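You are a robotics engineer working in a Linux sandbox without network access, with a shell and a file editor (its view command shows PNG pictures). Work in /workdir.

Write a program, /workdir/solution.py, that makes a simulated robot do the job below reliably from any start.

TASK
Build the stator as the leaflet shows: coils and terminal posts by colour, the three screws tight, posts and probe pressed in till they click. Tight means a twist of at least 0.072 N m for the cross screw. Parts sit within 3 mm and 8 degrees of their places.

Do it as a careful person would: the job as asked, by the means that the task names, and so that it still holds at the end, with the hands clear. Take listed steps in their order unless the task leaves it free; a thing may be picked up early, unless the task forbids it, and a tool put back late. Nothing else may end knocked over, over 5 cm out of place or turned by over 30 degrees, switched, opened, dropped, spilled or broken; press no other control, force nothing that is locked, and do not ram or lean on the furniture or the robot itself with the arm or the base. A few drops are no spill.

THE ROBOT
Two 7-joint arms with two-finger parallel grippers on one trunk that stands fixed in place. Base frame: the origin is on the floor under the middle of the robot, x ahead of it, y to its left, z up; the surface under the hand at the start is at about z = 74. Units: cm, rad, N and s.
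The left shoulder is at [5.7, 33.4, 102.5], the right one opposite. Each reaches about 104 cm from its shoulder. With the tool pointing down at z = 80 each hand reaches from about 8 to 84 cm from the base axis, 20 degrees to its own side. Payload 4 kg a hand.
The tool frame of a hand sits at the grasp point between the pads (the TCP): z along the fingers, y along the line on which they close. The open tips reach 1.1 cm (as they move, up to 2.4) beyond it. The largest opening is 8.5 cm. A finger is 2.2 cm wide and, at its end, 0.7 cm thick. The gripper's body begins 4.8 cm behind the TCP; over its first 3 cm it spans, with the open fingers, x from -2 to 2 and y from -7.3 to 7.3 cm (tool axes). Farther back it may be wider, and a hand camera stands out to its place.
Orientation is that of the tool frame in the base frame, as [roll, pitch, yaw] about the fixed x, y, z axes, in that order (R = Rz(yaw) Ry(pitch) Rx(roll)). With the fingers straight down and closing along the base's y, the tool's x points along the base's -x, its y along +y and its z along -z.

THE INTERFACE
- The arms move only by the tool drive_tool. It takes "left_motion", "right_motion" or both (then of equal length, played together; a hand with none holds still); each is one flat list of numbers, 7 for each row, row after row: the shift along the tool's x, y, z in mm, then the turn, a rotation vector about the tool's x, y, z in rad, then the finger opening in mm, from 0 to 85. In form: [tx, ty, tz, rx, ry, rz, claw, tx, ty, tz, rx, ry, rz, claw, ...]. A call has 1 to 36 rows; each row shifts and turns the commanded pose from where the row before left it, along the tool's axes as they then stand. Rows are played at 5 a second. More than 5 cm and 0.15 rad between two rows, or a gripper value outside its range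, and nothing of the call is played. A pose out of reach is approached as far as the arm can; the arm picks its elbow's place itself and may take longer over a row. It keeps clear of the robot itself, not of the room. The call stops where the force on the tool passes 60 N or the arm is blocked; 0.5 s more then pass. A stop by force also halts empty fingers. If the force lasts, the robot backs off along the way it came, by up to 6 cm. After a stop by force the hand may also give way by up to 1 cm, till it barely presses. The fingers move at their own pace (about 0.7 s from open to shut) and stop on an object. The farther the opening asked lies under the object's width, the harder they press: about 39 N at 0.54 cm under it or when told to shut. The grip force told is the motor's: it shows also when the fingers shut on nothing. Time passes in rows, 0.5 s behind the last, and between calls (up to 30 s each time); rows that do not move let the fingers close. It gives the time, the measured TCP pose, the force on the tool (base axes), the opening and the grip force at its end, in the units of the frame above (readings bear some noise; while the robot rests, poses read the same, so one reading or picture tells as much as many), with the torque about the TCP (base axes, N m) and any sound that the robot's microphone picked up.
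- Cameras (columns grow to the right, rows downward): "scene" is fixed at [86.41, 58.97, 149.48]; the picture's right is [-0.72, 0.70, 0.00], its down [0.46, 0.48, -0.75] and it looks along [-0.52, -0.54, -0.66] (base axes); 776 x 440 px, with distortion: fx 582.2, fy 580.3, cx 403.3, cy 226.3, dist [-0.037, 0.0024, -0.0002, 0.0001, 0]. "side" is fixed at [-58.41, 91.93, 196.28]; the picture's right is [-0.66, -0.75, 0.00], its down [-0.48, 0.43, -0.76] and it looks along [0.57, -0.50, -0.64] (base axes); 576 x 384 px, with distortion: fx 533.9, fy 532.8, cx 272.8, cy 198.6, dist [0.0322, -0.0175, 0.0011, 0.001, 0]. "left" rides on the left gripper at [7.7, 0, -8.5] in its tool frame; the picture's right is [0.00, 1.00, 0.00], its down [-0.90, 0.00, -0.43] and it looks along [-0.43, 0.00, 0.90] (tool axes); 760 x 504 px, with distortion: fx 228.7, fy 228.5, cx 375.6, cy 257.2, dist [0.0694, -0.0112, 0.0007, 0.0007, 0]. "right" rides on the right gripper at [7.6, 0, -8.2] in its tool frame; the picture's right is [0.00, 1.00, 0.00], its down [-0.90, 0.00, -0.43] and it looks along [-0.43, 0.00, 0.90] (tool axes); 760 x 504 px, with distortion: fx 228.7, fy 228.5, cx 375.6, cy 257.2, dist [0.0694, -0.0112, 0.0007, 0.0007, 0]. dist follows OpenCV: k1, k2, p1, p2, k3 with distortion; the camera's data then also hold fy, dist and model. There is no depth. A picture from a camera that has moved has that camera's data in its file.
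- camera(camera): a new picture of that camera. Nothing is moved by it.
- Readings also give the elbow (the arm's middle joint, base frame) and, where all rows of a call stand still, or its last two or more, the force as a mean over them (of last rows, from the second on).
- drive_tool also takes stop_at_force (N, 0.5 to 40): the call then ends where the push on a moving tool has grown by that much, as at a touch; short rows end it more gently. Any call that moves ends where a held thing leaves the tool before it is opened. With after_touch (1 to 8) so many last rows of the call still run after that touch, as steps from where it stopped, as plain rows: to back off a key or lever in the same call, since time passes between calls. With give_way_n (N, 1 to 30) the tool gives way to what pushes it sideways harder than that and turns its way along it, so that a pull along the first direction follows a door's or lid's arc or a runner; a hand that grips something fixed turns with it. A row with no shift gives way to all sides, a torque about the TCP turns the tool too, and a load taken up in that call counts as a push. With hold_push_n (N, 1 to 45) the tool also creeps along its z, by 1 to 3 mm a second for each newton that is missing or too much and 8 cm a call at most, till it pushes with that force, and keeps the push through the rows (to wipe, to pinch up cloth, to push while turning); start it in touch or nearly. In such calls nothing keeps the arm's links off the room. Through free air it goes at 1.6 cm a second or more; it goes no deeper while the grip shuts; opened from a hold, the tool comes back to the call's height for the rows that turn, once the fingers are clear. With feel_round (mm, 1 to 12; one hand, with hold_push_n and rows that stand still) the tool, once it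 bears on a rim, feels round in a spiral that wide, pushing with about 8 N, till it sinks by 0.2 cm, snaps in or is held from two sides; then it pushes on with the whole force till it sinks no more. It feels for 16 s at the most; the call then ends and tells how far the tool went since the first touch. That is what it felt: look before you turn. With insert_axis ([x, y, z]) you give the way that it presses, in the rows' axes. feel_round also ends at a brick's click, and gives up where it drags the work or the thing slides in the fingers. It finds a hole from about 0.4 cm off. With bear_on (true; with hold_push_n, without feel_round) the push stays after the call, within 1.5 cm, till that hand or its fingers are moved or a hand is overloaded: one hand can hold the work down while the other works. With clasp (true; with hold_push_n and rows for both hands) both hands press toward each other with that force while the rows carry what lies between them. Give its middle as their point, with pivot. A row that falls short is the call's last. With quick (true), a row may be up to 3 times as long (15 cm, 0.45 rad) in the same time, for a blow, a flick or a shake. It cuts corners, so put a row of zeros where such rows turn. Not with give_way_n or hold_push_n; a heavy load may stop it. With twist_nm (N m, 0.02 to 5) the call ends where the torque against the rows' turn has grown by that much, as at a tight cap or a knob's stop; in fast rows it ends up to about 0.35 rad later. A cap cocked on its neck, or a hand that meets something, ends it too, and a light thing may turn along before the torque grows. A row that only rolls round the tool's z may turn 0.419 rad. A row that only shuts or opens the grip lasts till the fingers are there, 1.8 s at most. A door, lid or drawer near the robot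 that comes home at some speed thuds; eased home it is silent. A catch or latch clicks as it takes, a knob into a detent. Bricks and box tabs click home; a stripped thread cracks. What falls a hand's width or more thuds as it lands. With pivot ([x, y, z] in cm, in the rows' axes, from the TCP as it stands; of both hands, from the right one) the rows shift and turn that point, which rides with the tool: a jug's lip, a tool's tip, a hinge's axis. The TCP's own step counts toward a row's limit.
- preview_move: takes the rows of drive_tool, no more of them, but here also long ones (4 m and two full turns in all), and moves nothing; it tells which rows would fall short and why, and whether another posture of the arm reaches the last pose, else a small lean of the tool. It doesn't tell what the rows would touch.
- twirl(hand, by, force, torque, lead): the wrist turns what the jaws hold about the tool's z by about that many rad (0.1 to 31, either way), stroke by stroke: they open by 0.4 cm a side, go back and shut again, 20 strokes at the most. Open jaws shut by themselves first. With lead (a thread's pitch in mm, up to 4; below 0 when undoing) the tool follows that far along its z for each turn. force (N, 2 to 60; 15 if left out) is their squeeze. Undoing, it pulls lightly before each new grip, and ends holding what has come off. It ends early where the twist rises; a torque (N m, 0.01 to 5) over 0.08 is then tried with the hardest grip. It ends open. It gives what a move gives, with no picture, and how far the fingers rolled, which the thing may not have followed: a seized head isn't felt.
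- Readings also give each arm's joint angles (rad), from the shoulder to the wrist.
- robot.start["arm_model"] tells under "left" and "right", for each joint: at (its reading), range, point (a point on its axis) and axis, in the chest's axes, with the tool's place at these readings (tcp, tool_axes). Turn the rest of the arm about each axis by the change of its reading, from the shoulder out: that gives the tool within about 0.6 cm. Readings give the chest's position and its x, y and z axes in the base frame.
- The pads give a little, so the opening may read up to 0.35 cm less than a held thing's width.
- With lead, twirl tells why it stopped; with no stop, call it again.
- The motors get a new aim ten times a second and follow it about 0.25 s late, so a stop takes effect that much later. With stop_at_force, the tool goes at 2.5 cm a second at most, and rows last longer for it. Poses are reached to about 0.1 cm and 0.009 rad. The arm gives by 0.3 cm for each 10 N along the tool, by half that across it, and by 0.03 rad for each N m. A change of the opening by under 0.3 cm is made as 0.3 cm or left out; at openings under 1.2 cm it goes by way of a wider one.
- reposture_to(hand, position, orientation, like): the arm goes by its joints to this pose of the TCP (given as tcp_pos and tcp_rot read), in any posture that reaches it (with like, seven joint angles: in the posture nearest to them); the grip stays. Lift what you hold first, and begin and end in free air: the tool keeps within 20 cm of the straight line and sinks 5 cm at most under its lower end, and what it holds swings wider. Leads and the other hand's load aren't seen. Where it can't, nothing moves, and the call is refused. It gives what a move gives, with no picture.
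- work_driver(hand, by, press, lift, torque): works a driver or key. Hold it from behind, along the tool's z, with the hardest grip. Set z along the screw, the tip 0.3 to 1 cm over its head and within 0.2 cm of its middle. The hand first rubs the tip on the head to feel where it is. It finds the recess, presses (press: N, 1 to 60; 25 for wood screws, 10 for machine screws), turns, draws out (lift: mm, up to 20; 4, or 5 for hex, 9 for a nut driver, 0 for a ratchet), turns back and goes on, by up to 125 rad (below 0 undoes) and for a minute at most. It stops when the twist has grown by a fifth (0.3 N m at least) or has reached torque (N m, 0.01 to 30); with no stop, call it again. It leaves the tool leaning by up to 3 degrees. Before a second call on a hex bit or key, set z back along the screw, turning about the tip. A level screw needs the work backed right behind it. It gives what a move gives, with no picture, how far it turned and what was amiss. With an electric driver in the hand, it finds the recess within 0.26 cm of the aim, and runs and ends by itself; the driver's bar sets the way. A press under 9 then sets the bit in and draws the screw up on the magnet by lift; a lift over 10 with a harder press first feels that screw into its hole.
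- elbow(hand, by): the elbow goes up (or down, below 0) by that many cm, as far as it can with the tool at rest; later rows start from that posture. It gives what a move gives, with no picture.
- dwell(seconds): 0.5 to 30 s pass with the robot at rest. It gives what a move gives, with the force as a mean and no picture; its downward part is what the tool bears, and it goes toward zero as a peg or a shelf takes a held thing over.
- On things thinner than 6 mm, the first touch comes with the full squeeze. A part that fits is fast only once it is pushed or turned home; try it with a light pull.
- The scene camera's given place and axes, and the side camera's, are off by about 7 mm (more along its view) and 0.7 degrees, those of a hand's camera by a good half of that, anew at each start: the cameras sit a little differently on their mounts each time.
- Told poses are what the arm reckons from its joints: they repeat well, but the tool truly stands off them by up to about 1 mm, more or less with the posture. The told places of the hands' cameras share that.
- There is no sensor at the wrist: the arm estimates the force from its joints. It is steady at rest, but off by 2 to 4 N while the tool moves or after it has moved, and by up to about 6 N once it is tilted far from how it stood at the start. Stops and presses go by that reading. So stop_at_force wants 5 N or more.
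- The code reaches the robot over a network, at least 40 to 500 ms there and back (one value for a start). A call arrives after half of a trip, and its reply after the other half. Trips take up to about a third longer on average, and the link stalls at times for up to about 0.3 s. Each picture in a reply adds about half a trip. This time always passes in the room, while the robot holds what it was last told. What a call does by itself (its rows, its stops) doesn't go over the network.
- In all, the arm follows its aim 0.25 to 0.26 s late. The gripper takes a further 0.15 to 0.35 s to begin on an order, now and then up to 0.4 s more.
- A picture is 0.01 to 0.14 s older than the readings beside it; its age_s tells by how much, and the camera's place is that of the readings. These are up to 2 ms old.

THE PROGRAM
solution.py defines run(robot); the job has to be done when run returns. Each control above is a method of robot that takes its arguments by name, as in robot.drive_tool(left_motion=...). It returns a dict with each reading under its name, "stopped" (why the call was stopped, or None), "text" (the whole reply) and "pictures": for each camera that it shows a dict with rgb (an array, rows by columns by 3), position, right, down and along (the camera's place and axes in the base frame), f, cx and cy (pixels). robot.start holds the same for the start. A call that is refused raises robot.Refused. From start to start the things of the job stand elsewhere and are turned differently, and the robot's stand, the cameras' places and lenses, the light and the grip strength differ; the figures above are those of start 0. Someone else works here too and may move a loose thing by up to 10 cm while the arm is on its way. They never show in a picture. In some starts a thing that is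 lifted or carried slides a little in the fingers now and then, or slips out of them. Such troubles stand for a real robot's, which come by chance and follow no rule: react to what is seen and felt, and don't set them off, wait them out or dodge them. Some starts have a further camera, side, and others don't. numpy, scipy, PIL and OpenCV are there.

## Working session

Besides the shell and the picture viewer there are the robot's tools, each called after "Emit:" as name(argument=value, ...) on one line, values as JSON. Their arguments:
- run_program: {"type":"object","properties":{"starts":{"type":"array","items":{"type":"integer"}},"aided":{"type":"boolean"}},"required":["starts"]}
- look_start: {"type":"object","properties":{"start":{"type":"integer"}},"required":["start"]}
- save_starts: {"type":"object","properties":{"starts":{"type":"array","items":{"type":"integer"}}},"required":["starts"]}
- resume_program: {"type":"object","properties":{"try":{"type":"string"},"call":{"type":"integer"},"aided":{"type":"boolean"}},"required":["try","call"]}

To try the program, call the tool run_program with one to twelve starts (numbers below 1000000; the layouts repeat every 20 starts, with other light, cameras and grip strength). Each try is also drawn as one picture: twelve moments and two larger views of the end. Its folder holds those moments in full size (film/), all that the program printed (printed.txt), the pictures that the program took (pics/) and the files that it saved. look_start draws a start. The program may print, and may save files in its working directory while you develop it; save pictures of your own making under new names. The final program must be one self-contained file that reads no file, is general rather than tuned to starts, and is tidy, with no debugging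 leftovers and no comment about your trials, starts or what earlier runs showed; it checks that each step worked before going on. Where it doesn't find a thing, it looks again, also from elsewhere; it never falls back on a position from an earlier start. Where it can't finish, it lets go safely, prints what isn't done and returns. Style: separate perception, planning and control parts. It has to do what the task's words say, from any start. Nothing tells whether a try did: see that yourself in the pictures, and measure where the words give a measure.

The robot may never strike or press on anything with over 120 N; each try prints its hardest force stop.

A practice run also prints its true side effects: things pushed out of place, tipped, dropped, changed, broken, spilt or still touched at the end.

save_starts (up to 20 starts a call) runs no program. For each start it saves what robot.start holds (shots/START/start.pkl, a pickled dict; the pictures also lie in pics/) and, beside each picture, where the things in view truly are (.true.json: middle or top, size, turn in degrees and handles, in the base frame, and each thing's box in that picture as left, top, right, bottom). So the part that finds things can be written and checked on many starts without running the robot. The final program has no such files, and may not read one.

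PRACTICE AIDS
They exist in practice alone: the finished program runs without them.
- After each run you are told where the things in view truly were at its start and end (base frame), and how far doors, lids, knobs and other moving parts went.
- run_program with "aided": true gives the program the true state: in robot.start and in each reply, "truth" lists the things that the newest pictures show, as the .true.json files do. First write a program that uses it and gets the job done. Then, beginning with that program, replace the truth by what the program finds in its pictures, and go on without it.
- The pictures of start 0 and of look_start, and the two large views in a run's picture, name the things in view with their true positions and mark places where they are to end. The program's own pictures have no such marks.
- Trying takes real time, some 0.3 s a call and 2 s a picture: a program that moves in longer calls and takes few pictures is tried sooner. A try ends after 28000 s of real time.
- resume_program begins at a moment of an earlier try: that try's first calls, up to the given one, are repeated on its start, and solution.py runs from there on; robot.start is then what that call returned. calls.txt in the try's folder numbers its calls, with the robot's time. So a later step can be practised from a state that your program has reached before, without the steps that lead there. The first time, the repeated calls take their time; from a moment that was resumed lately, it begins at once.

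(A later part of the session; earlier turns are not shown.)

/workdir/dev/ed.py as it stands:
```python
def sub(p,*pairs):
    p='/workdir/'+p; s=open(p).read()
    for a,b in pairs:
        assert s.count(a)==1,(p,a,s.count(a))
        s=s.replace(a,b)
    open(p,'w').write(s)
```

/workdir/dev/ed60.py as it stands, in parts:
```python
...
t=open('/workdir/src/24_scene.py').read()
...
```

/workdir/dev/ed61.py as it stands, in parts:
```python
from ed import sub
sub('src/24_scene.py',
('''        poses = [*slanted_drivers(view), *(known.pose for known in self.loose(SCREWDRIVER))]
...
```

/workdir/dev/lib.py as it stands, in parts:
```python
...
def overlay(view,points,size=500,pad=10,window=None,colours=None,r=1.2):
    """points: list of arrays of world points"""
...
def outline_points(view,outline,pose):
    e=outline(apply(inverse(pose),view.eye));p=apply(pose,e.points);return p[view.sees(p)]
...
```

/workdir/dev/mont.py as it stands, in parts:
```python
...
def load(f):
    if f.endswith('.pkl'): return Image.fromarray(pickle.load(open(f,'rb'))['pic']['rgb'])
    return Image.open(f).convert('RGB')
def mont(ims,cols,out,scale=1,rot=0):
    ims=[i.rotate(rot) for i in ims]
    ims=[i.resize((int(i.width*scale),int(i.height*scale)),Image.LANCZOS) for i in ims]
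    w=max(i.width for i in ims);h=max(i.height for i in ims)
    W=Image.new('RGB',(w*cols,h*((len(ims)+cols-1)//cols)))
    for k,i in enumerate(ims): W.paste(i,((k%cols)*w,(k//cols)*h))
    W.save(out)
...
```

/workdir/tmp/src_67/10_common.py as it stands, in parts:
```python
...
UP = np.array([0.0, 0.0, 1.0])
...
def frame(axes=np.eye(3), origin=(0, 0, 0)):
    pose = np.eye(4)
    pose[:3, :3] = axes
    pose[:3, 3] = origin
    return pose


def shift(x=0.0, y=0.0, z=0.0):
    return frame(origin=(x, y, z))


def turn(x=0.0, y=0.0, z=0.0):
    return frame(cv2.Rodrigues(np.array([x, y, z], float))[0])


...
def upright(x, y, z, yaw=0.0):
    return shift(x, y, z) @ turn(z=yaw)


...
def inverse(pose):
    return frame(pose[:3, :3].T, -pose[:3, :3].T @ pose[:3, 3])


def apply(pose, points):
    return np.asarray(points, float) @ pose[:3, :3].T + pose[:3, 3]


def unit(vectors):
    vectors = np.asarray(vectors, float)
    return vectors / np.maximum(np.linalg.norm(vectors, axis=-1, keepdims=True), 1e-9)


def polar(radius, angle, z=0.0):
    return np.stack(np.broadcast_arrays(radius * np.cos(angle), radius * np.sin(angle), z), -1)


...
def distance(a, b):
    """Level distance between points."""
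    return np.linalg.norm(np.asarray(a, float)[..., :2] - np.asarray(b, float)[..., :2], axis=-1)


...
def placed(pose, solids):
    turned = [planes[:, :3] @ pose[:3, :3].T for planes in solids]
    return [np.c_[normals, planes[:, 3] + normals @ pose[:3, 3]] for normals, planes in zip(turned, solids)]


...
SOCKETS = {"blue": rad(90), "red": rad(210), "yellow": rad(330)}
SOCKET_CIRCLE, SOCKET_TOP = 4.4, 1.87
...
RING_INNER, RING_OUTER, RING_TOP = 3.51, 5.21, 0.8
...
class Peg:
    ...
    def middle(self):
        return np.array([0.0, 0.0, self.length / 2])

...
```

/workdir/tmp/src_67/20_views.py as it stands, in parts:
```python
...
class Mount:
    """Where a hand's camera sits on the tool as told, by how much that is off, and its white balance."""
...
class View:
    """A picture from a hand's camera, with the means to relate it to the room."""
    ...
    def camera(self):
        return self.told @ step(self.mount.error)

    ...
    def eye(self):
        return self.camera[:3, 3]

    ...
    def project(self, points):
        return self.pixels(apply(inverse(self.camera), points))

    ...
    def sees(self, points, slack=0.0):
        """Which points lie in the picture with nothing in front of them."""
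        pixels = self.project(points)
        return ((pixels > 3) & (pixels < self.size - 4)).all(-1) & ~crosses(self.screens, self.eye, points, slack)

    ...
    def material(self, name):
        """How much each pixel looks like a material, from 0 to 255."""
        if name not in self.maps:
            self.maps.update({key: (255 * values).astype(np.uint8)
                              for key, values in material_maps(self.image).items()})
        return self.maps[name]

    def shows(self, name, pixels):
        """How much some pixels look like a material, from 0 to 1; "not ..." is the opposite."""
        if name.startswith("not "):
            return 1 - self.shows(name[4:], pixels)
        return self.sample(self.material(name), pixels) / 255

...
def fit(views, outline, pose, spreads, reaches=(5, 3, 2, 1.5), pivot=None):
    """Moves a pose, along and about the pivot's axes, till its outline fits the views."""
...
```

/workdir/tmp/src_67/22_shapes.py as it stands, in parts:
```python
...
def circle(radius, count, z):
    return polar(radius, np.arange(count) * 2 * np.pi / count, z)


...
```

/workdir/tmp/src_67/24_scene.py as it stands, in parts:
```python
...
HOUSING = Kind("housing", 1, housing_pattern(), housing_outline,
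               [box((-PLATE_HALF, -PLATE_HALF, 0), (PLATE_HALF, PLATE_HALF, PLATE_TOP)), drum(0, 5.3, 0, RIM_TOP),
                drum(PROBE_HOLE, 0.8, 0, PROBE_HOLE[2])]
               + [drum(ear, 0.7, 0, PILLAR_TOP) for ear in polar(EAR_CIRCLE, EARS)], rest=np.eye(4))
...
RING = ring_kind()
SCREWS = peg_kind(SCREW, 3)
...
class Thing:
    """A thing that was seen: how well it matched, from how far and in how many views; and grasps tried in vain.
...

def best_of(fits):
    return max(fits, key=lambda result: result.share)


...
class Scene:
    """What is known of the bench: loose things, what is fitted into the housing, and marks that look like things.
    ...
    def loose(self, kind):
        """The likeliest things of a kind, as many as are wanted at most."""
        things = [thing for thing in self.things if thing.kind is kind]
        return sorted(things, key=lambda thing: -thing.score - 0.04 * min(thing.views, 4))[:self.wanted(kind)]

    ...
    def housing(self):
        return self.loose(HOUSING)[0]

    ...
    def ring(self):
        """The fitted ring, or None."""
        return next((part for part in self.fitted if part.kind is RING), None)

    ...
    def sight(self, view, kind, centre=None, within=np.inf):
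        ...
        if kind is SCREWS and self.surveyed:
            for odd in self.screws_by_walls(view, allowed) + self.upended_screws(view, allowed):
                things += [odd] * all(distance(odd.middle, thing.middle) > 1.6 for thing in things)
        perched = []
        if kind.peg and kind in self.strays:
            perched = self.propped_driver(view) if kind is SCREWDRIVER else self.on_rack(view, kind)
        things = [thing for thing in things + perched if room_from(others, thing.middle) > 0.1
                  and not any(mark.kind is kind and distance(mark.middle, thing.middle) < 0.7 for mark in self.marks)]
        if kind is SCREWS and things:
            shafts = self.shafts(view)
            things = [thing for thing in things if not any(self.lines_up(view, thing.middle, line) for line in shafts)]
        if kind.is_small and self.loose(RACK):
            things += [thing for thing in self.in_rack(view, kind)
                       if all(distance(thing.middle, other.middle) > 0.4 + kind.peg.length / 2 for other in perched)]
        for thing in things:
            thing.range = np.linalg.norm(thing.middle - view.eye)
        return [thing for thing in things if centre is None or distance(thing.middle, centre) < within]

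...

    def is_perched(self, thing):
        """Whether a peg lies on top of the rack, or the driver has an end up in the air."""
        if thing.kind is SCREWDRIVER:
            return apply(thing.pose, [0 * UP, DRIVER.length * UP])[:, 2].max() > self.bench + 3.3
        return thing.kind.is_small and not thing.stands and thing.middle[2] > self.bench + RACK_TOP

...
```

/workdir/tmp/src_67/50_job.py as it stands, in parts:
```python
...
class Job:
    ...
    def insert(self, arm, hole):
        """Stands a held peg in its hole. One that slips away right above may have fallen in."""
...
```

```bash
cd /workdir && python - <<'E'
import sys; sys.path.insert(0,'dev')
from ed import sub
sub('src/24_scene.py',
('''def best_of(fits):
''','''def slanted_rings(view, near):
    """Poses for the ring at any slant near a point, with its sockets on three patches of their colours."""
    axes, scale = view.camera[:3, :3], np.linalg.norm(near - view.eye) / view.focal[0]
    sockets, choices = polar(SOCKET_CIRCLE, np.array(list(SOCKETS.values())), SOCKET_TOP - 0.4), []
    for colour in SOCKETS:
        stats, centres = cv2.connectedComponentsWithStats((view.material(colour) * view.clear > 127).astype(np.uint8))[2:]
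        rays, areas = view.rays(centres[1:]), stats[1:, cv2.CC_STAT_AREA] * scale ** 2
        likely = (areas > 0.3) & (areas < 12) & (np.linalg.norm(np.cross(unit(rays), near - view.eye), axis=1) < 16)
        choices.append(rays[likely] @ axes[:, :2])
    for patches in itertools.product(*choices):
        _, turns, places = cv2.solveP3P(sockets, np.array(patches), np.eye(3), None, cv2.SOLVEPNP_AP3P)
        for way, place in zip(turns, places):
            if np.isfinite([way, place]).all():
                yield view.camera @ shift(*place.ravel()) @ turn(*way.ravel())


def likeness(view, pattern, pose):
    """How well a pattern fits in one pose, from 0 to 1."""
    values = [view.shows(material, view.project(points[view.sees(points)])) for material, points in pattern.placed(pose)
              if view.sees(points).any()]
    return np.exp(np.mean([np.log(0.04 + 0.96 * value.mean()) for value in values])) if len(values) > 4 else 0


def best_of(fits):
'''),
('''        if kind is SCREWS and things:
''','''        if kind is RING and kind in self.strays:
            things += self.propped_ring(view)
        if kind is SCREWS and things:
'''),
('''    def is_perched(self, thing):
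        """Whether a peg lies on top of the rack, or the driver has an end up in the air."""
''','''    def propped_ring(self, view):
        """The ring, if it leans against the stator or lies on top of it."""
        def is_possible(pose):
            lowest = apply(pose, circle(RING_OUTER, 12, 0))[:, 2].min() - self.bench
            return (pose[2, 2] > 0 and -1.2 < lowest < 9 and distance(pose[:3, 3], self.housing.middle) < 14
                    and self.is_perched(Thing(RING, pose)))

        poses = sorted(filter(is_possible, slanted_rings(view, self.housing.middle + 4 * UP)),
                       key=lambda pose: -likeness(view, RING.pattern, pose))
        fits = [fit([view], ring_outline, pose, [0.6, 0.6, 0.6, 0.1, 0.1, 0.1], (7, 5, 3, 2, 1.5))
                for pose in poses[:3] + [ring.pose for ring in self.loose(RING) if self.is_perched(ring)]]
        rings = [Thing(RING, found.pose, (likeness(view, RING.pattern, found.pose) + found.share) / 2)
                 for found in fits if found.share > 0.45 and is_possible(found.pose)]
        return [ring for ring in sorted(rings, key=lambda ring: -ring.score)[:1] if ring.score > 0.54]

    def is_perched(self, thing):
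        """Whether a peg lies on top of the rack, or the driver or the ring is partly up in the air."""
        if thing.kind is RING:
            return thing.middle[2] > self.bench + 0.9
'''))
E
grep -n "^def unit" -A3 src/10_common.py; grep -n "^def turn" -A3 src/10_common.py; sed -n 44,56p src/20_views.py
cat > dev/t112.py <<'E'
"""propped_ring on a final run's pictures: t112.py rundir hx hy yaw first last"""
from lib import *
import lib
lib.note=lambda *a:None
def pic_view(f):
    j=json.load(open(f[:-3]+'json')); j=j.get('camera',j) if isinstance(j.get('camera'),dict) else j
    j=dict(j,rgb=np.array(Image.open(f).convert('RGB')))
    cam=frame(np.array([j['right'],j['down'],j['along']]).T,j['position'])
    local=frame(np.array([[0,1,0],[-.9,0,-.43],[-.43,0,.9]]).T/[1,.99745,.99745],(7.65,0,-8.35))
    return View(j,cam@inverse(local),2.0,Mount())
if __name__=='__main__':
    d='/workdir/runs/'+sys.argv[1]; hx,hy,yaw,a,b=map(float,sys.argv[2:7])
    sc=Scene(); sc.things=[Thing(HOUSING,upright(hx,hy,74,np.radians(yaw)))]; ims=[]
    for f in sorted(glob.glob(d+'/pics/*t.png')):
        k=int(f.split('/')[-1].split('_')[0])
        if not a<=k<=b: continue
        v=pic_view(f); t=time.time(); r=sc.propped_ring(v)
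        print(k,round(np.linalg.norm(v.eye-sc.housing.middle)),f'{time.time()-t:.1f}s',[(x.middle.round(1),x.pose[:3,2].round(2),round(x.score,2),round(likeness(v,RING.pattern,x.pose),2)) for x in r])
        ims+=[overlay(v,[outline_points(v,ring_outline,x.pose)],300) for x in r]
    if ims: mont(ims[:15],5,'/workdir/tmp/m.png')
E
cd dev && python t112.py 067_start120 41.1 1.2 -26 60 262 2>&1 | cut -c1-150
```

```text
84:def unit(vectors):
85-    vectors = np.asarray(vectors, float)
86-    return vectors / np.maximum(np.linalg.norm(vectors, axis=-1, keepdims=True), 1e-9)
87-
40:def turn(x=0.0, y=0.0, z=0.0):
41-    return frame(cv2.Rodrigues(np.array([x, y, z], float))[0])
42-
43-
    def __init__(self, picture, tool, gap, mount):
        axes = np.c_[picture["right"], picture["down"], picture["along"]]
        self.told = frame(Rotation.from_matrix(axes).as_matrix(), picture["position"])
        self.tool, self.gap, self.mount = mount.tool_for(self.told, tool), gap, mount
        self.screens = placed(self.tool, hand_solids(gap))
        self.rgb = np.asarray(picture["rgb"])
        self.size = np.array(self.rgb.shape[1::-1])
        self.focal = np.array([picture["f"], picture.get("fy", picture["f"])])
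        self.centre = np.array([picture["cx"], picture["cy"]])
        self.distortion = np.array(picture.get("dist", np.zeros(5)), float)
        self.maps, self.mask = {}, None

    @property
63 32 0.2s []
74 25 0.2s []
82 25 0.2s []
85 25 0.1s []
98 25 0.3s []
107 25 0.3s []
110 35 0.1s []
122 25 0.3s []
132 25 0.2s []
135 33 0.1s []
146 25 0.6s []
155 25 0.4s []
159 53 0.2s []
166 25 0.9s []
173 25 0.4s []
177 41 0.1s []
186 25 0.4s []
194 25 0.3s []
197 30 0.1s []
209 30 0.8s []
212 30 0.4s [(array([46.5, -2. , 77.6]), array([ 0.66, -0.53,  0.53]), np.float64(0.89), np.float64(0.97))]
214 31 0.8s []
216 32 0.4s [(array([46.9, -1.5, 77.4]), array([ 0.66, -0.53,  0.53]), np.float64(0.93), np.float64(1.0))]
218 34 0.3s []
221 34 0.9s []
223 35 0.2s []
225 35 1.0s []
227 29 0.5s [(array([47.1, -2. , 77.4]), array([ 0.67, -0.53,  0.52]), np.float64(0.57), np.float64(0.58))]
229 37 0.2s []
232 39 0.5s [(array([46.8, -1.5, 77.5]), array([ 0.67, -0.52,  0.53]), np.float64(0.8), np.float64(0.8))]
235 37 0.1s []
238 37 0.1s []
240 40 0.4s []
243 43 0.1s []
246 42 0.2s []
248 44 0.1s []
251 42 0.1s []
254 44 0.1s []
257 49 0.1s []
261 51 0.2s []
```

```bash
cd /workdir; cp tmp/final67.py solution.py; wc -l solution.py src/*.py; diff -rq src tmp/src_67; ls dev dev/exp; ls | head -50
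```

```text
  3162 solution.py
   262 src/10_common.py
   366 src/20_views.py
   300 src/22_shapes.py
   674 src/24_scene.py
   266 src/30_planning.py
   294 src/32_tasks.py
   247 src/40_control.py
   155 src/42_lookout.py
   283 src/44_handler.py
   390 src/50_job.py
  6399 total
Files src/24_scene.py and tmp/src_67/24_scene.py differ
dev:
base0.py
build.py
cam0.py
dry.py
e1.py
e2.py
e3.py
e4.py
e5.py
ed.py
ed42.py
ed43.py
ed54.py
ed55.py
ed56.py
ed57.py
ed58.py
ed59.py
ed60.py
ed61.py
exp
fake.py
hooks.py
lg.sh
lib.py
lint.py
meas.py
meas2.py
mont.py
summ.py
t1.py
t10.py
t100.py
t101.py
t102.py
t103.py
t11.py
t110.py
t111.py
t112.py
t12.py
t13.py
t14.py
t15.py
t16.py
t17.py
t18.py
t19.py
t2.py
t20.py
t21.py
t22.py
t23.py
t24.py
t25.py
t26.py
t27.py
t28.py
t29.py
t3.py
t30.py
t31.py
t32.py
t4.py
t40.py
t41.py
t42.py
t43.py
t44.py
t45.py
t46.py
t47.py
t48.py
t49.py
t5.py
t50.py
t51.py
t52.py
t53.py
t54.py
t55.py
t56.py
t57.py
t58.py
t59.py
t6.py
t60.py
t61.py
t62.py
t63.py
t64.py
t65.py
t66.py
t67.py
t68.py
t69.py
t7.py
t70.py
t71.py
t72.py
t73.py
t74.py
t75.py
t76.py
t77.py
t78.py
t79.py
t8.py
t80.py
t81.py
t82.py
t83.py
t84.py
t85.py
t86.py
t87.py
t88.py
t89.py
t9.py
t90.py
t91.py
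t92.py
t93.py
t94.py

dev/exp:
base.py
e1.py
e10.py
e11.py
e12.py
e13.py
e14.py
e15.py
e16.py
e17.py
e18.py
e19.py
e2.py
e20.py
e21.py
e22.py
e23.py
e24.py
e25.py
e26.py
e27.py
e3.py
e4.py
e5.py
e6.py
e7.py
e8.py
e9.py
dev
log.txt
pics
runs
shots
solution.py
src
start0
tmp
```

```bash
cd /workdir; cat src/50_job.py; diff src/24_scene.py tmp/src_67/24_scene.py
```

```text
# ======================================================================================
# The job
# ======================================================================================

TRIES, PATIENCE = 8, 1500.0
PRESS_FORCES = (20, 28, 36, 45)
TIGHT, THREAD_TURN, THREAD_LENGTH, SCREW_SLACK = 0.15, 38.0, 0.5, 0.4


def nudge(count):
    """Nothing at the first try, then small shifts to all sides."""
    return shift(*polar(0.13 * min(count, 1), 2.4 * count))


class Job:
    """The leaflet's steps. Each can be begun anew after a setback."""

    def __init__(self, robot):
        self.rig, self.scene = Rig(robot), Scene()
        self.mover = Mover(self.rig, self.scene)
        self.lookout = Lookout(self.mover)
        self.handler = Handler(self.lookout)
        self.pegs, self.clicks_before, self.turned = {}, {}, Counter()

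    def steps(self):
        steps = [("finding the parts", self.lookout.survey)]
        steps += [(f"{colour} coils", partial(self.fit_coils, colour)) for colour in POCKETS]
        steps.append(("ring", self.fit_ring))
        steps += [(f"screw {k}", partial(self.fit_screw, hole)) for k, hole in enumerate(SCREW_HOLES, 1)]
        steps += [(f"tightening screw {k}", partial(self.tighten, hole)) for k, hole in enumerate(SCREW_HOLES, 1)]
        steps.append(("laying the screwdriver down", self.lay_driver_down))
        steps += [(hole.kind.name, partial(self.fit_till_click, hole)) for hole in CLICK_HOLES]
        return steps + [("putting the screwdriver back", self.put_back_driver)]

    def attempt(self, name, work):
        """Tells whether a step gets done within its tries. Things are sought for as long as patience lasts."""
        self.lookout.deadline = self.rig.clock + PATIENCE
        for _ in range(TRIES):
            try:
                work()
                return True
            except Setback as setback:
                print(f"{name}: {setback}")
                note("SETBACK", name, setback)
                self.recover(setback)
                if isinstance(setback, Missing):
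                    break
        return False

    def recover(self, setback):
        """Empties the hands and looks at what may have changed."""
        lost = None
        for count in range(5):
            lost = setback.thing if isinstance(setback, Lost) else lost
            try:
                for arm in self.rig.arms:
                    if arm.load and count > 1:
                        lost = self.handler.shed(arm)
                self.handler.free_hands()
                if lost:
                    self.lookout.follow(lost)
                if self.scene.loose(HOUSING):
                    self.lookout.review_housing()
                return
            except Setback as another:
                note("SETBACK in recovery", another)
                setback = another

    def finish(self):
        """Lets go of what is still held, low over the bench if there's no better way, and clears the hands."""
        for arm in self.rig.arms:
            with contextlib.suppress(Setback):
                if arm.load:
                    self.handler.shed(arm)
        for arm in self.rig.arms:
            with contextlib.suppress(Setback):
                self.mover.park(arm)

    # ---- Coils and ring ----

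    def fit_coils(self, colour):
        seats = [upright(0, 0, COIL_SEAT, angle) for angle in POCKETS[colour]]
        while self.scene.wanted(COILS[colour]):
            free = [seat for seat in seats if not any(np.allclose(seat, part.pose) for part in self.scene.fitted)]
            self.set_in(COILS[colour], free, self.lower_coil)

    def fit_ring(self):
        if self.scene.wanted(RING):
            self.set_in(RING, [shift(z=PILLAR_TOP)], self.lower_ring)

    def bring(self, kind, seats):
        """Holds a part above one of its seats. One that has toppled or is out of the way is set up anew first."""
        for _ in range(8):
            things, housing = self.lookout.find(kind), self.scene.housing
            goals = [housing.pose @ seat for seat in seats]
            plan = self.handler.plan_transfer([thing for thing in things if thing.stands], goals, housing)
            if not plan:
                self.handler.restage(things)
            elif self.handler.pick(plan):
                self.mover.send(plan.arm, raised(plan.arm.tool_for(goals[plan.goal]), HOVER), plan.last)
                return plan
        raise Setback(f"the {kind.name} couldn't be picked up")

    def set_in(self, kind, seats, lower):
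        """Lowers a part into a seat and sees that it lies there, even if it fell; else it is lifted and tried again."""
        plan = self.bring(kind, seats)
        arm, seat = plan.arm, seats[plan.goal]
        for count in range(7):
            above = raised(arm.tool_for(self.scene.housing.pose @ seat), HOVER)
            with contextlib.suppress(Lost):
                view = arm.look()
                self.lookout.check_load(arm, view)
                self.lookout.check_housing(arm, view)
                if lower(arm, self.scene.housing.pose @ seat @ nudge(count)):
                    self.handler.let_go(arm, 0.5)
            if not arm.load:
                arm.rise(above[2, 3] - arm.pose[2, 3])
                found = self.lookout.check_seat(arm, kind, seat)
                self.scene.fitted.append(Thing(kind, seat))
                if found is None:
                    return
                grasp = replace(plan.grasp, opening=plan.grasp.width + 0.8)
                arm.grip(grasp.opening)
                self.mover.send(arm, raised(found @ grasp.tool, HOVER))
                if not self.handler.take(arm, Thing(kind, found), grasp):
                    raise Setback(f"the {kind.name} sits badly and can't be gripped")
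                self.scene.fitted.pop()
            arm.rise(above[2, 3] - arm.pose[2, 3])
        raise Setback(f"the {kind.name} won't go into its place")

    @staticmethod
    def lower_coil(arm, pose):
        """Tells whether it gets into its pocket. A fingertip may meet the next coil; then it falls the last bit."""
        entry, tool = arm.tool_for(pose @ shift(x=-0.1)), arm.tool_for(pose @ shift(x=0.03))
        arm.glide(raised(entry, HOVER - 1))
        arm.settle(raised(entry, HOVER - 1))
        arm.glide(raised(entry, 1.75), 0.5, stop_at_force=8)
        note("entered", (arm.pose - entry)[:3, 3], arm.force)
        if arm.pose[2, 3] - tool[2, 3] > 2.05:
            return False
        arm.glide(raised(tool, 1.7), 0.3, stop_at_force=8)
        arm.glide(raised(tool, -0.3), 0.3, stop_at_force=7)
        note("lowered", (arm.pose - tool)[:3, 3], arm.force)
        return True

    @staticmethod
    def lower_ring(arm, pose):
        """Tells whether it gets down over the coils' pins."""
        height = arm.touch(arm.tool_for(pose), 1.5, -0.3)
        note("lowered", (arm.pose - arm.tool_for(pose))[:3, 3], arm.force)
        return height < 0.5

    # ---- Screws, posts and probe ----

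    def take_peg(self, hole):
        """Gets a peg into a hand that can bring it to its hole."""
        holds = []
        for arm, lean in itertools.product(self.rig.arms, rad([0, 8, -8, 16, -16])):
            head = head_grasp(hole.kind.peg, lean)
            tools = [self.scene.seat(hole) @ grasp.tool for grasp in spun(head)]
            cost = head.cost + plan_stance(arm, self.mover.planner(arm), tools, head.width + 0.6, hole.hover).cost
            holds += [(arm, replace(head, cost=cost))] if np.isfinite(cost) else []
        return self.handler.take_by_head(hole.kind, holds)

    def insert(self, arm, hole):
        """Stands a held peg in its hole. One that slips away right above may have fallen in."""
        tools = [self.scene.seat(hole) @ grasp.tool for grasp in spun(Grasp(inverse(arm.load.pose), 0, 0), 24)]
        stance = plan_stance(arm, self.mover.planner(arm), tools, arm.gap + 0.6, hole.hover)
        self.clicks_before[hole] = self.rig.clicks
        try:
            self.mover.go_over(stance, hole.hover)
            self.find_hole(arm, hole)
            self.handler.let_go(arm, 0.6)
        except Lost as lost:
            if distance(lost.thing.middle, self.scene.seat(hole)[:3, 3]) > 4:
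                raise
        self.pegs[hole] = Thing(hole.kind, inverse(self.scene.housing.pose) @ self.scene.seat(hole))
        self.scene.fitted.append(self.pegs[hole])
        arm.rise(max(stance.tool[2, 3] + hole.hover - arm.pose[2, 3], 0))

    def forget(self, hole):
        """Notes that a hole is empty again, and gives the peg as it stood there."""
        self.scene.fitted.remove(self.pegs.pop(hole))
        self.turned[hole] = 0
        return Thing(hole.kind, self.scene.seat(hole))

    def find_hole(self, arm, hole):
        for count in range(2):
            self.lookout.check_housing(arm, arm.look())
            note_truth(self.rig, arm.held)
            seat = self.scene.seat(hole) @ nudge(count)
            tool = arm.tool_for(along(UP, seat[:3, 3], arm.held.pose[:3, 0]))
            if self.lower_peg(arm, tool, hole):
                return
            arm.rise(tool[2, 3] + hole.hover - arm.pose[2, 3])
        raise Setback(f"the {hole.kind.name} won't go into its hole")

    @staticmethod
    def lower_peg(arm, tool, hole):
        """Feels it into its hole, and tells whether it comes to bear deep in there."""
        height = arm.touch(tool, hole.depth + 0.6, -0.8)
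        note("inserted", (arm.pose - tool)[:3, 3], arm.force)
        if height < -0.7:
            return False
        hemmed_in = "held from two sides" in (arm.push(8, 3, feel_round=4)["stopped"] or "")
        note("felt", (arm.pose - tool)[:3, 3], arm.force)
        highest, play = (hole.proud, 0.65) if hemmed_in else (min(hole.proud, hole.depth / 2), 0.35)
        return -0.7 < arm.pose[2, 3] - tool[2, 3] < highest and distance(arm.pose[:3, 3], tool[:3, 3]) < play

    def finger_on(self, hole):
        """Sets shut fingertips on the head of a peg, which is first put into its hole. Gives the arm and the height."""
        if hole not in self.pegs:
            self.insert(self.take_peg(hole), hole)
        top, proud = apply(self.scene.seat(hole), hole.kind.peg.length * UP), 0.15
        stance = self.mover.handiest(plan_poke(arm, self.mover.planner(arm), top + proud * UP, fingertip(0) * UP, 0,
                                               hole.depth + 2) for arm in self.rig.arms)
        self.mover.go_over(stance, hole.depth + 2)
        stance.arm.grip(0)
        height = stance.arm.touch(stance.tool, hole.depth + 0.3, -0.9) + proud
        note("head at", hole.kind.name, round(height, 2), stance.arm.force, round(stance.cost, 2))
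        if height < -0.55:
            raise Lost(self.forget(hole))
        return stance.arm, height

    def fit_screw(self, hole):
        """A screw that stands so high that the driver would knock it off is drawn out and felt in anew."""
        for tries_left in (2, 1, 0):
            arm, height = self.finger_on(hole)
            arm.rise(3)
            if height < SCREW_SLACK or not tries_left:
                return
            arm = self.handler.draw_out(Thing(SCREWS, raised(self.scene.seat(hole), height)))
            if arm:
                self.forget(hole)
                self.insert(arm, hole)

    def fit_till_click(self, hole):
        arm, _ = self.finger_on(hole)
        for force in PRESS_FORCES:
            if self.rig.clicks == self.clicks_before[hole]:
                arm.push(force, 12, give_way_n=2)
                note("pushed", force, arm.pose[:3, 3], arm.force)
        arm.rise(3)
        if self.rig.clicks == self.clicks_before[hole]:
            raise Setback(f"the {hole.kind.name} didn't click")

    # ---- The screwdriver ----

    def head_of(self, hole):
        """The top of a screw, as far as it has been driven."""
        sunk = THREAD_LENGTH * min(self.turned[hole] / THREAD_TURN, 1)
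        return apply(self.scene.housing.pose, hole.tip + (PILLAR_TOP + SCREW.length - sunk) * UP)

    def take_driver(self, holes):
        """Gets the driver into the hand that can hold it most upright over some screws."""
        head, holds = head_grasp(DRIVER, 0), []
        for arm in self.rig.arms:
            cost = max(plan_poke(arm, self.mover.planner(arm), self.head_of(hole), inverse(head.tool)[:3, 3],
                                 head.width, 2.5).cost for hole in holes)
            holds += [(arm, replace(head, cost=cost))] if np.isfinite(cost) else []
        return self.handler.take_by_head(SCREWDRIVER, holds)

    def gauge_driver(self, arm):
        """Finds the driver's tip over free bench, and sets the driver straight where it has tipped in the grip."""
        def costs(spots):
            return distance(spots, arm.pose[:3, 3]) + 18 * self.scene.risk(spots + DRIVER.length / 2 * UP)

        for spot in self.mover.over_bare_bench(arm, arm.load.pose[:3, 3], 2 * CARRY, costs):
            for straighten in (False, True):
                if not self.find_tip(arm, spot, straighten):
                    break
                if abs(arm.load.pose[0, 3]) < 0.8:
                    return
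        raise Setback("the screwdriver doesn't sit straight in the hand")

    @staticmethod
    def find_tip(arm, spot, straighten=False):
        """Finds the tip's depth by touch and its offset by sight. While it rests, the hand can move over it."""
        height = arm.touch(shift(*spot - arm.held.pose[:3, 3]) @ arm.pose, 1.5, -1.5)
        arm.load.pose = shift(z=height) @ arm.load.pose
        if straighten:
            goal = arm.pose @ shift(x=arm.load.pose[0, 3])
            arm.drive([arm.pose] * 2 + between(arm.pose, goal, 8) + [goal] * 2, hold_push_n=8)
            arm.load.pose = along(-UP, arm.load.pose[2, 3] * UP, arm.load.pose[:3, 0])
        arm.rise(3)
        found = bit_in_view(arm.look(), arm.load.pose)
        note("bit", round(height, 2), round(found.share, 2), found.pose[:3, 3], arm.gap)
        if found.share > 0.65:
            arm.load.pose = found.pose
        return found.share > 0.65 and abs(height) < 1.3

    def check_screw(self, arm, hole):
        """Sees where a screw is, and that it hasn't left its hole. In doubt an empty hand takes a closer look."""
        view = arm.look()
        self.lookout.check_housing(arm, view)
        mouth = self.scene.mouth(hole)
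        if gapes(view, mouth):
            self.handler.free_hands()
            if gapes(self.lookout.look_at(mouth, 9), mouth):
                raise Lost(self.forget(hole))
            raise Setback("the screw was hard to see")

    def set_driver_on(self, arm, hole):
        """Holds the driver's tip just over a screw's head. Gives False if it has slid out so far that it touches."""
        tip = arm.load.pose[:3, 3]
        stance = plan_poke(arm, self.mover.planner(arm), self.head_of(hole), tip, arm.gap, 2.5)
        self.mover.go_over(stance, 2.5)
        self.check_screw(arm, hole)
        tool = shift(*(self.head_of(hole) + 0.6 * UP - apply(stance.tool, tip))) @ stance.tool
        if arm.glide(tool, 1.0, stop_at_force=9)["stopped"]:
            arm.load.pose = shift(z=arm.held.pose[2, 3] - self.head_of(hole)[2]) @ arm.load.pose
            arm.rise(3)
            return False
        arm.settle(tool)
        note("aim", arm.held.pose[:3, 3], "lean", round(np.degrees(angle_between(arm.pose[:3, 2], -UP)), 1), arm.joints)
        note_truth(self.rig, Thing(SCREWS, self.scene.seat(hole)))
        return True

    def drive_screw(self, arm, hole):
        """Tells whether the screw has twice in a row resisted the twist."""
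        resisted = 0
        for _ in range(8):
            reply = self.rig.call("work_driver", hand=arm.name, by=60, press=10, lift=4, torque=TIGHT)
            self.turned[hole] += reply.get("turned") or 0
            resisted = resisted + 1 if "twist" in (reply["stopped"] or "") else 0
            if resisted == 2 or reply["stopped"] and not resisted:
                break
        arm.rise(2)
        return resisted == 2

    def driver_hand(self):
        """The arm that holds the driver ready for work, or None."""
        return next((arm for arm in self.rig.arms if arm.load and arm.load.kind is SCREWDRIVER and arm.holds_head),
                    None)

    def tighten(self, hole):
        """A screw that resists before it has been run down is tried a second time, with the driver set on anew."""
        if hole not in self.pegs:
            self.handler.free_hands()
            self.fit_screw(hole)
        if not self.driver_hand():
            self.handler.free_hands()
            self.take_driver(SCREW_HOLES[SCREW_HOLES.index(hole):])
        arm, proofs = self.driver_hand(), 0
        for _ in range(6):
            self.gauge_driver(arm)
            for _ in range(2):
                if not self.set_driver_on(arm, hole):
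                    break
                if self.drive_screw(arm, hole):
                    proofs += 1
                    if proofs == 2 or self.turned[hole] > 0.6 * THREAD_TURN:
                        return
        raise Setback("the screw doesn't get tight")

    def driver_places(self):
        """Where the driver lay, and right beside that."""
        return [shift(*way) @ self.handler.homes[SCREWDRIVER] for way in [0 * UP, *circle(1.0, 4, 0)]]

    def lay_driver_down(self):
        if self.driver_hand():
            self.handler.put_down(self.handler.pass_back(self.driver_hand()), self.driver_places())
        self.handler.free_hands()

    def put_back_driver(self):
        home = Thing(SCREWDRIVER, self.handler.homes[SCREWDRIVER])
        for _ in range(6):
            driver = self.lookout.find(SCREWDRIVER)[0]
            if not self.lookout.inspect(driver):
                continue
            angle = angle_between(driver.pose[:3, 2], home.pose[:3, 2])
            note("driver home", round(distance(driver.middle, home.middle), 2), round(angle, 2))
            if distance(driver.middle, home.middle) < 3.5 and angle < 0.35:
                return
            if not self.handler.move(driver, self.driver_places()):
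                self.handler.restage([driver])
        raise Setback("the screwdriver isn't back in its place")


def run(robot):
    job = Job(robot)
    steps = job.steps()
    steps = restore(job, steps)
    while steps and job.attempt(*steps[0]):
        steps.pop(0)
        checkpoint(job, steps)
    job.finish()
    print("Not done: " + ", ".join(name for name, _ in steps) if steps else "The stator is built.")
202,224d201
< def slanted_rings(view, near):
<     """Poses for the ring at any slant near a point, with its sockets on three patches of their colours."""
<     axes, scale = view.camera[:3, :3], np.linalg.norm(near - view.eye) / view.focal[0]
<     sockets, choices = polar(SOCKET_CIRCLE, np.array(list(SOCKETS.values())), SOCKET_TOP - 0.4), []
<     for colour in SOCKETS:
<         stats, centres = cv2.connectedComponentsWithStats((view.material(colour) * view.clear > 127).astype(np.uint8))[2:]
<         rays, areas = view.rays(centres[1:]), stats[1:, cv2.CC_STAT_AREA] * scale ** 2
<         likely = (areas > 0.3) & (areas < 12) & (np.linalg.norm(np.cross(unit(rays), near - view.eye), axis=1) < 16)
<         choices.append(rays[likely] @ axes[:, :2])
<     for patches in itertools.product(*choices):
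<         _, turns, places = cv2.solveP3P(sockets, np.array(patches), np.eye(3), None, cv2.SOLVEPNP_AP3P)
<         for way, place in zip(turns, places):
<             if np.isfinite([way, place]).all():
<                 yield view.camera @ shift(*place.ravel()) @ turn(*way.ravel())
< 
< 
< def likeness(view, pattern, pose):
<     """How well a pattern fits in one pose, from 0 to 1."""
<     values = [view.shows(material, view.project(points[view.sees(points)])) for material, points in pattern.placed(pose)
<               if view.sees(points).any()]
<     return np.exp(np.mean([np.log(0.04 + 0.96 * value.mean()) for value in values])) if len(values) > 4 else 0
< 
< 
453,454d429
<         if kind is RING and kind in self.strays:
<             things += self.propped_ring(view)
538,552d512
<     def propped_ring(self, view):
<         """The ring, if it leans against the stator or lies on top of it."""
<         def is_possible(pose):
<             lowest = apply(pose, circle(RING_OUTER, 12, 0))[:, 2].min() - self.bench
<             return (pose[2, 2] > 0 and -1.2 < lowest < 9 and distance(pose[:3, 3], self.housing.middle) < 14
<                     and self.is_perched(Thing(RING, pose)))
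< 
<         poses = sorted(filter(is_possible, slanted_rings(view, self.housing.middle + 4 * UP)),
<                        key=lambda pose: -likeness(view, RING.pattern, pose))
<         fits = [fit([view], ring_outline, pose, [0.6, 0.6, 0.6, 0.1, 0.1, 0.1], (7, 5, 3, 2, 1.5))
<                 for pose in poses[:3] + [ring.pose for ring in self.loose(RING) if self.is_perched(ring)]]
<         rings = [Thing(RING, found.pose, (likeness(view, RING.pattern, found.pose) + found.share) / 2)
<                  for found in fits if found.share > 0.45 and is_possible(found.pose)]
<         return [ring for ring in sorted(rings, key=lambda ring: -ring.score)[:1] if ring.score > 0.54]
< 
554,556c514
<         """Whether a peg lies on top of the rack, or the driver or the ring is partly up in the air."""
<         if thing.kind is RING:
<             return thing.middle[2] > self.bench + 0.9
---
>         """Whether a peg lies on top of the rack, or the driver has an end up in the air."""
```

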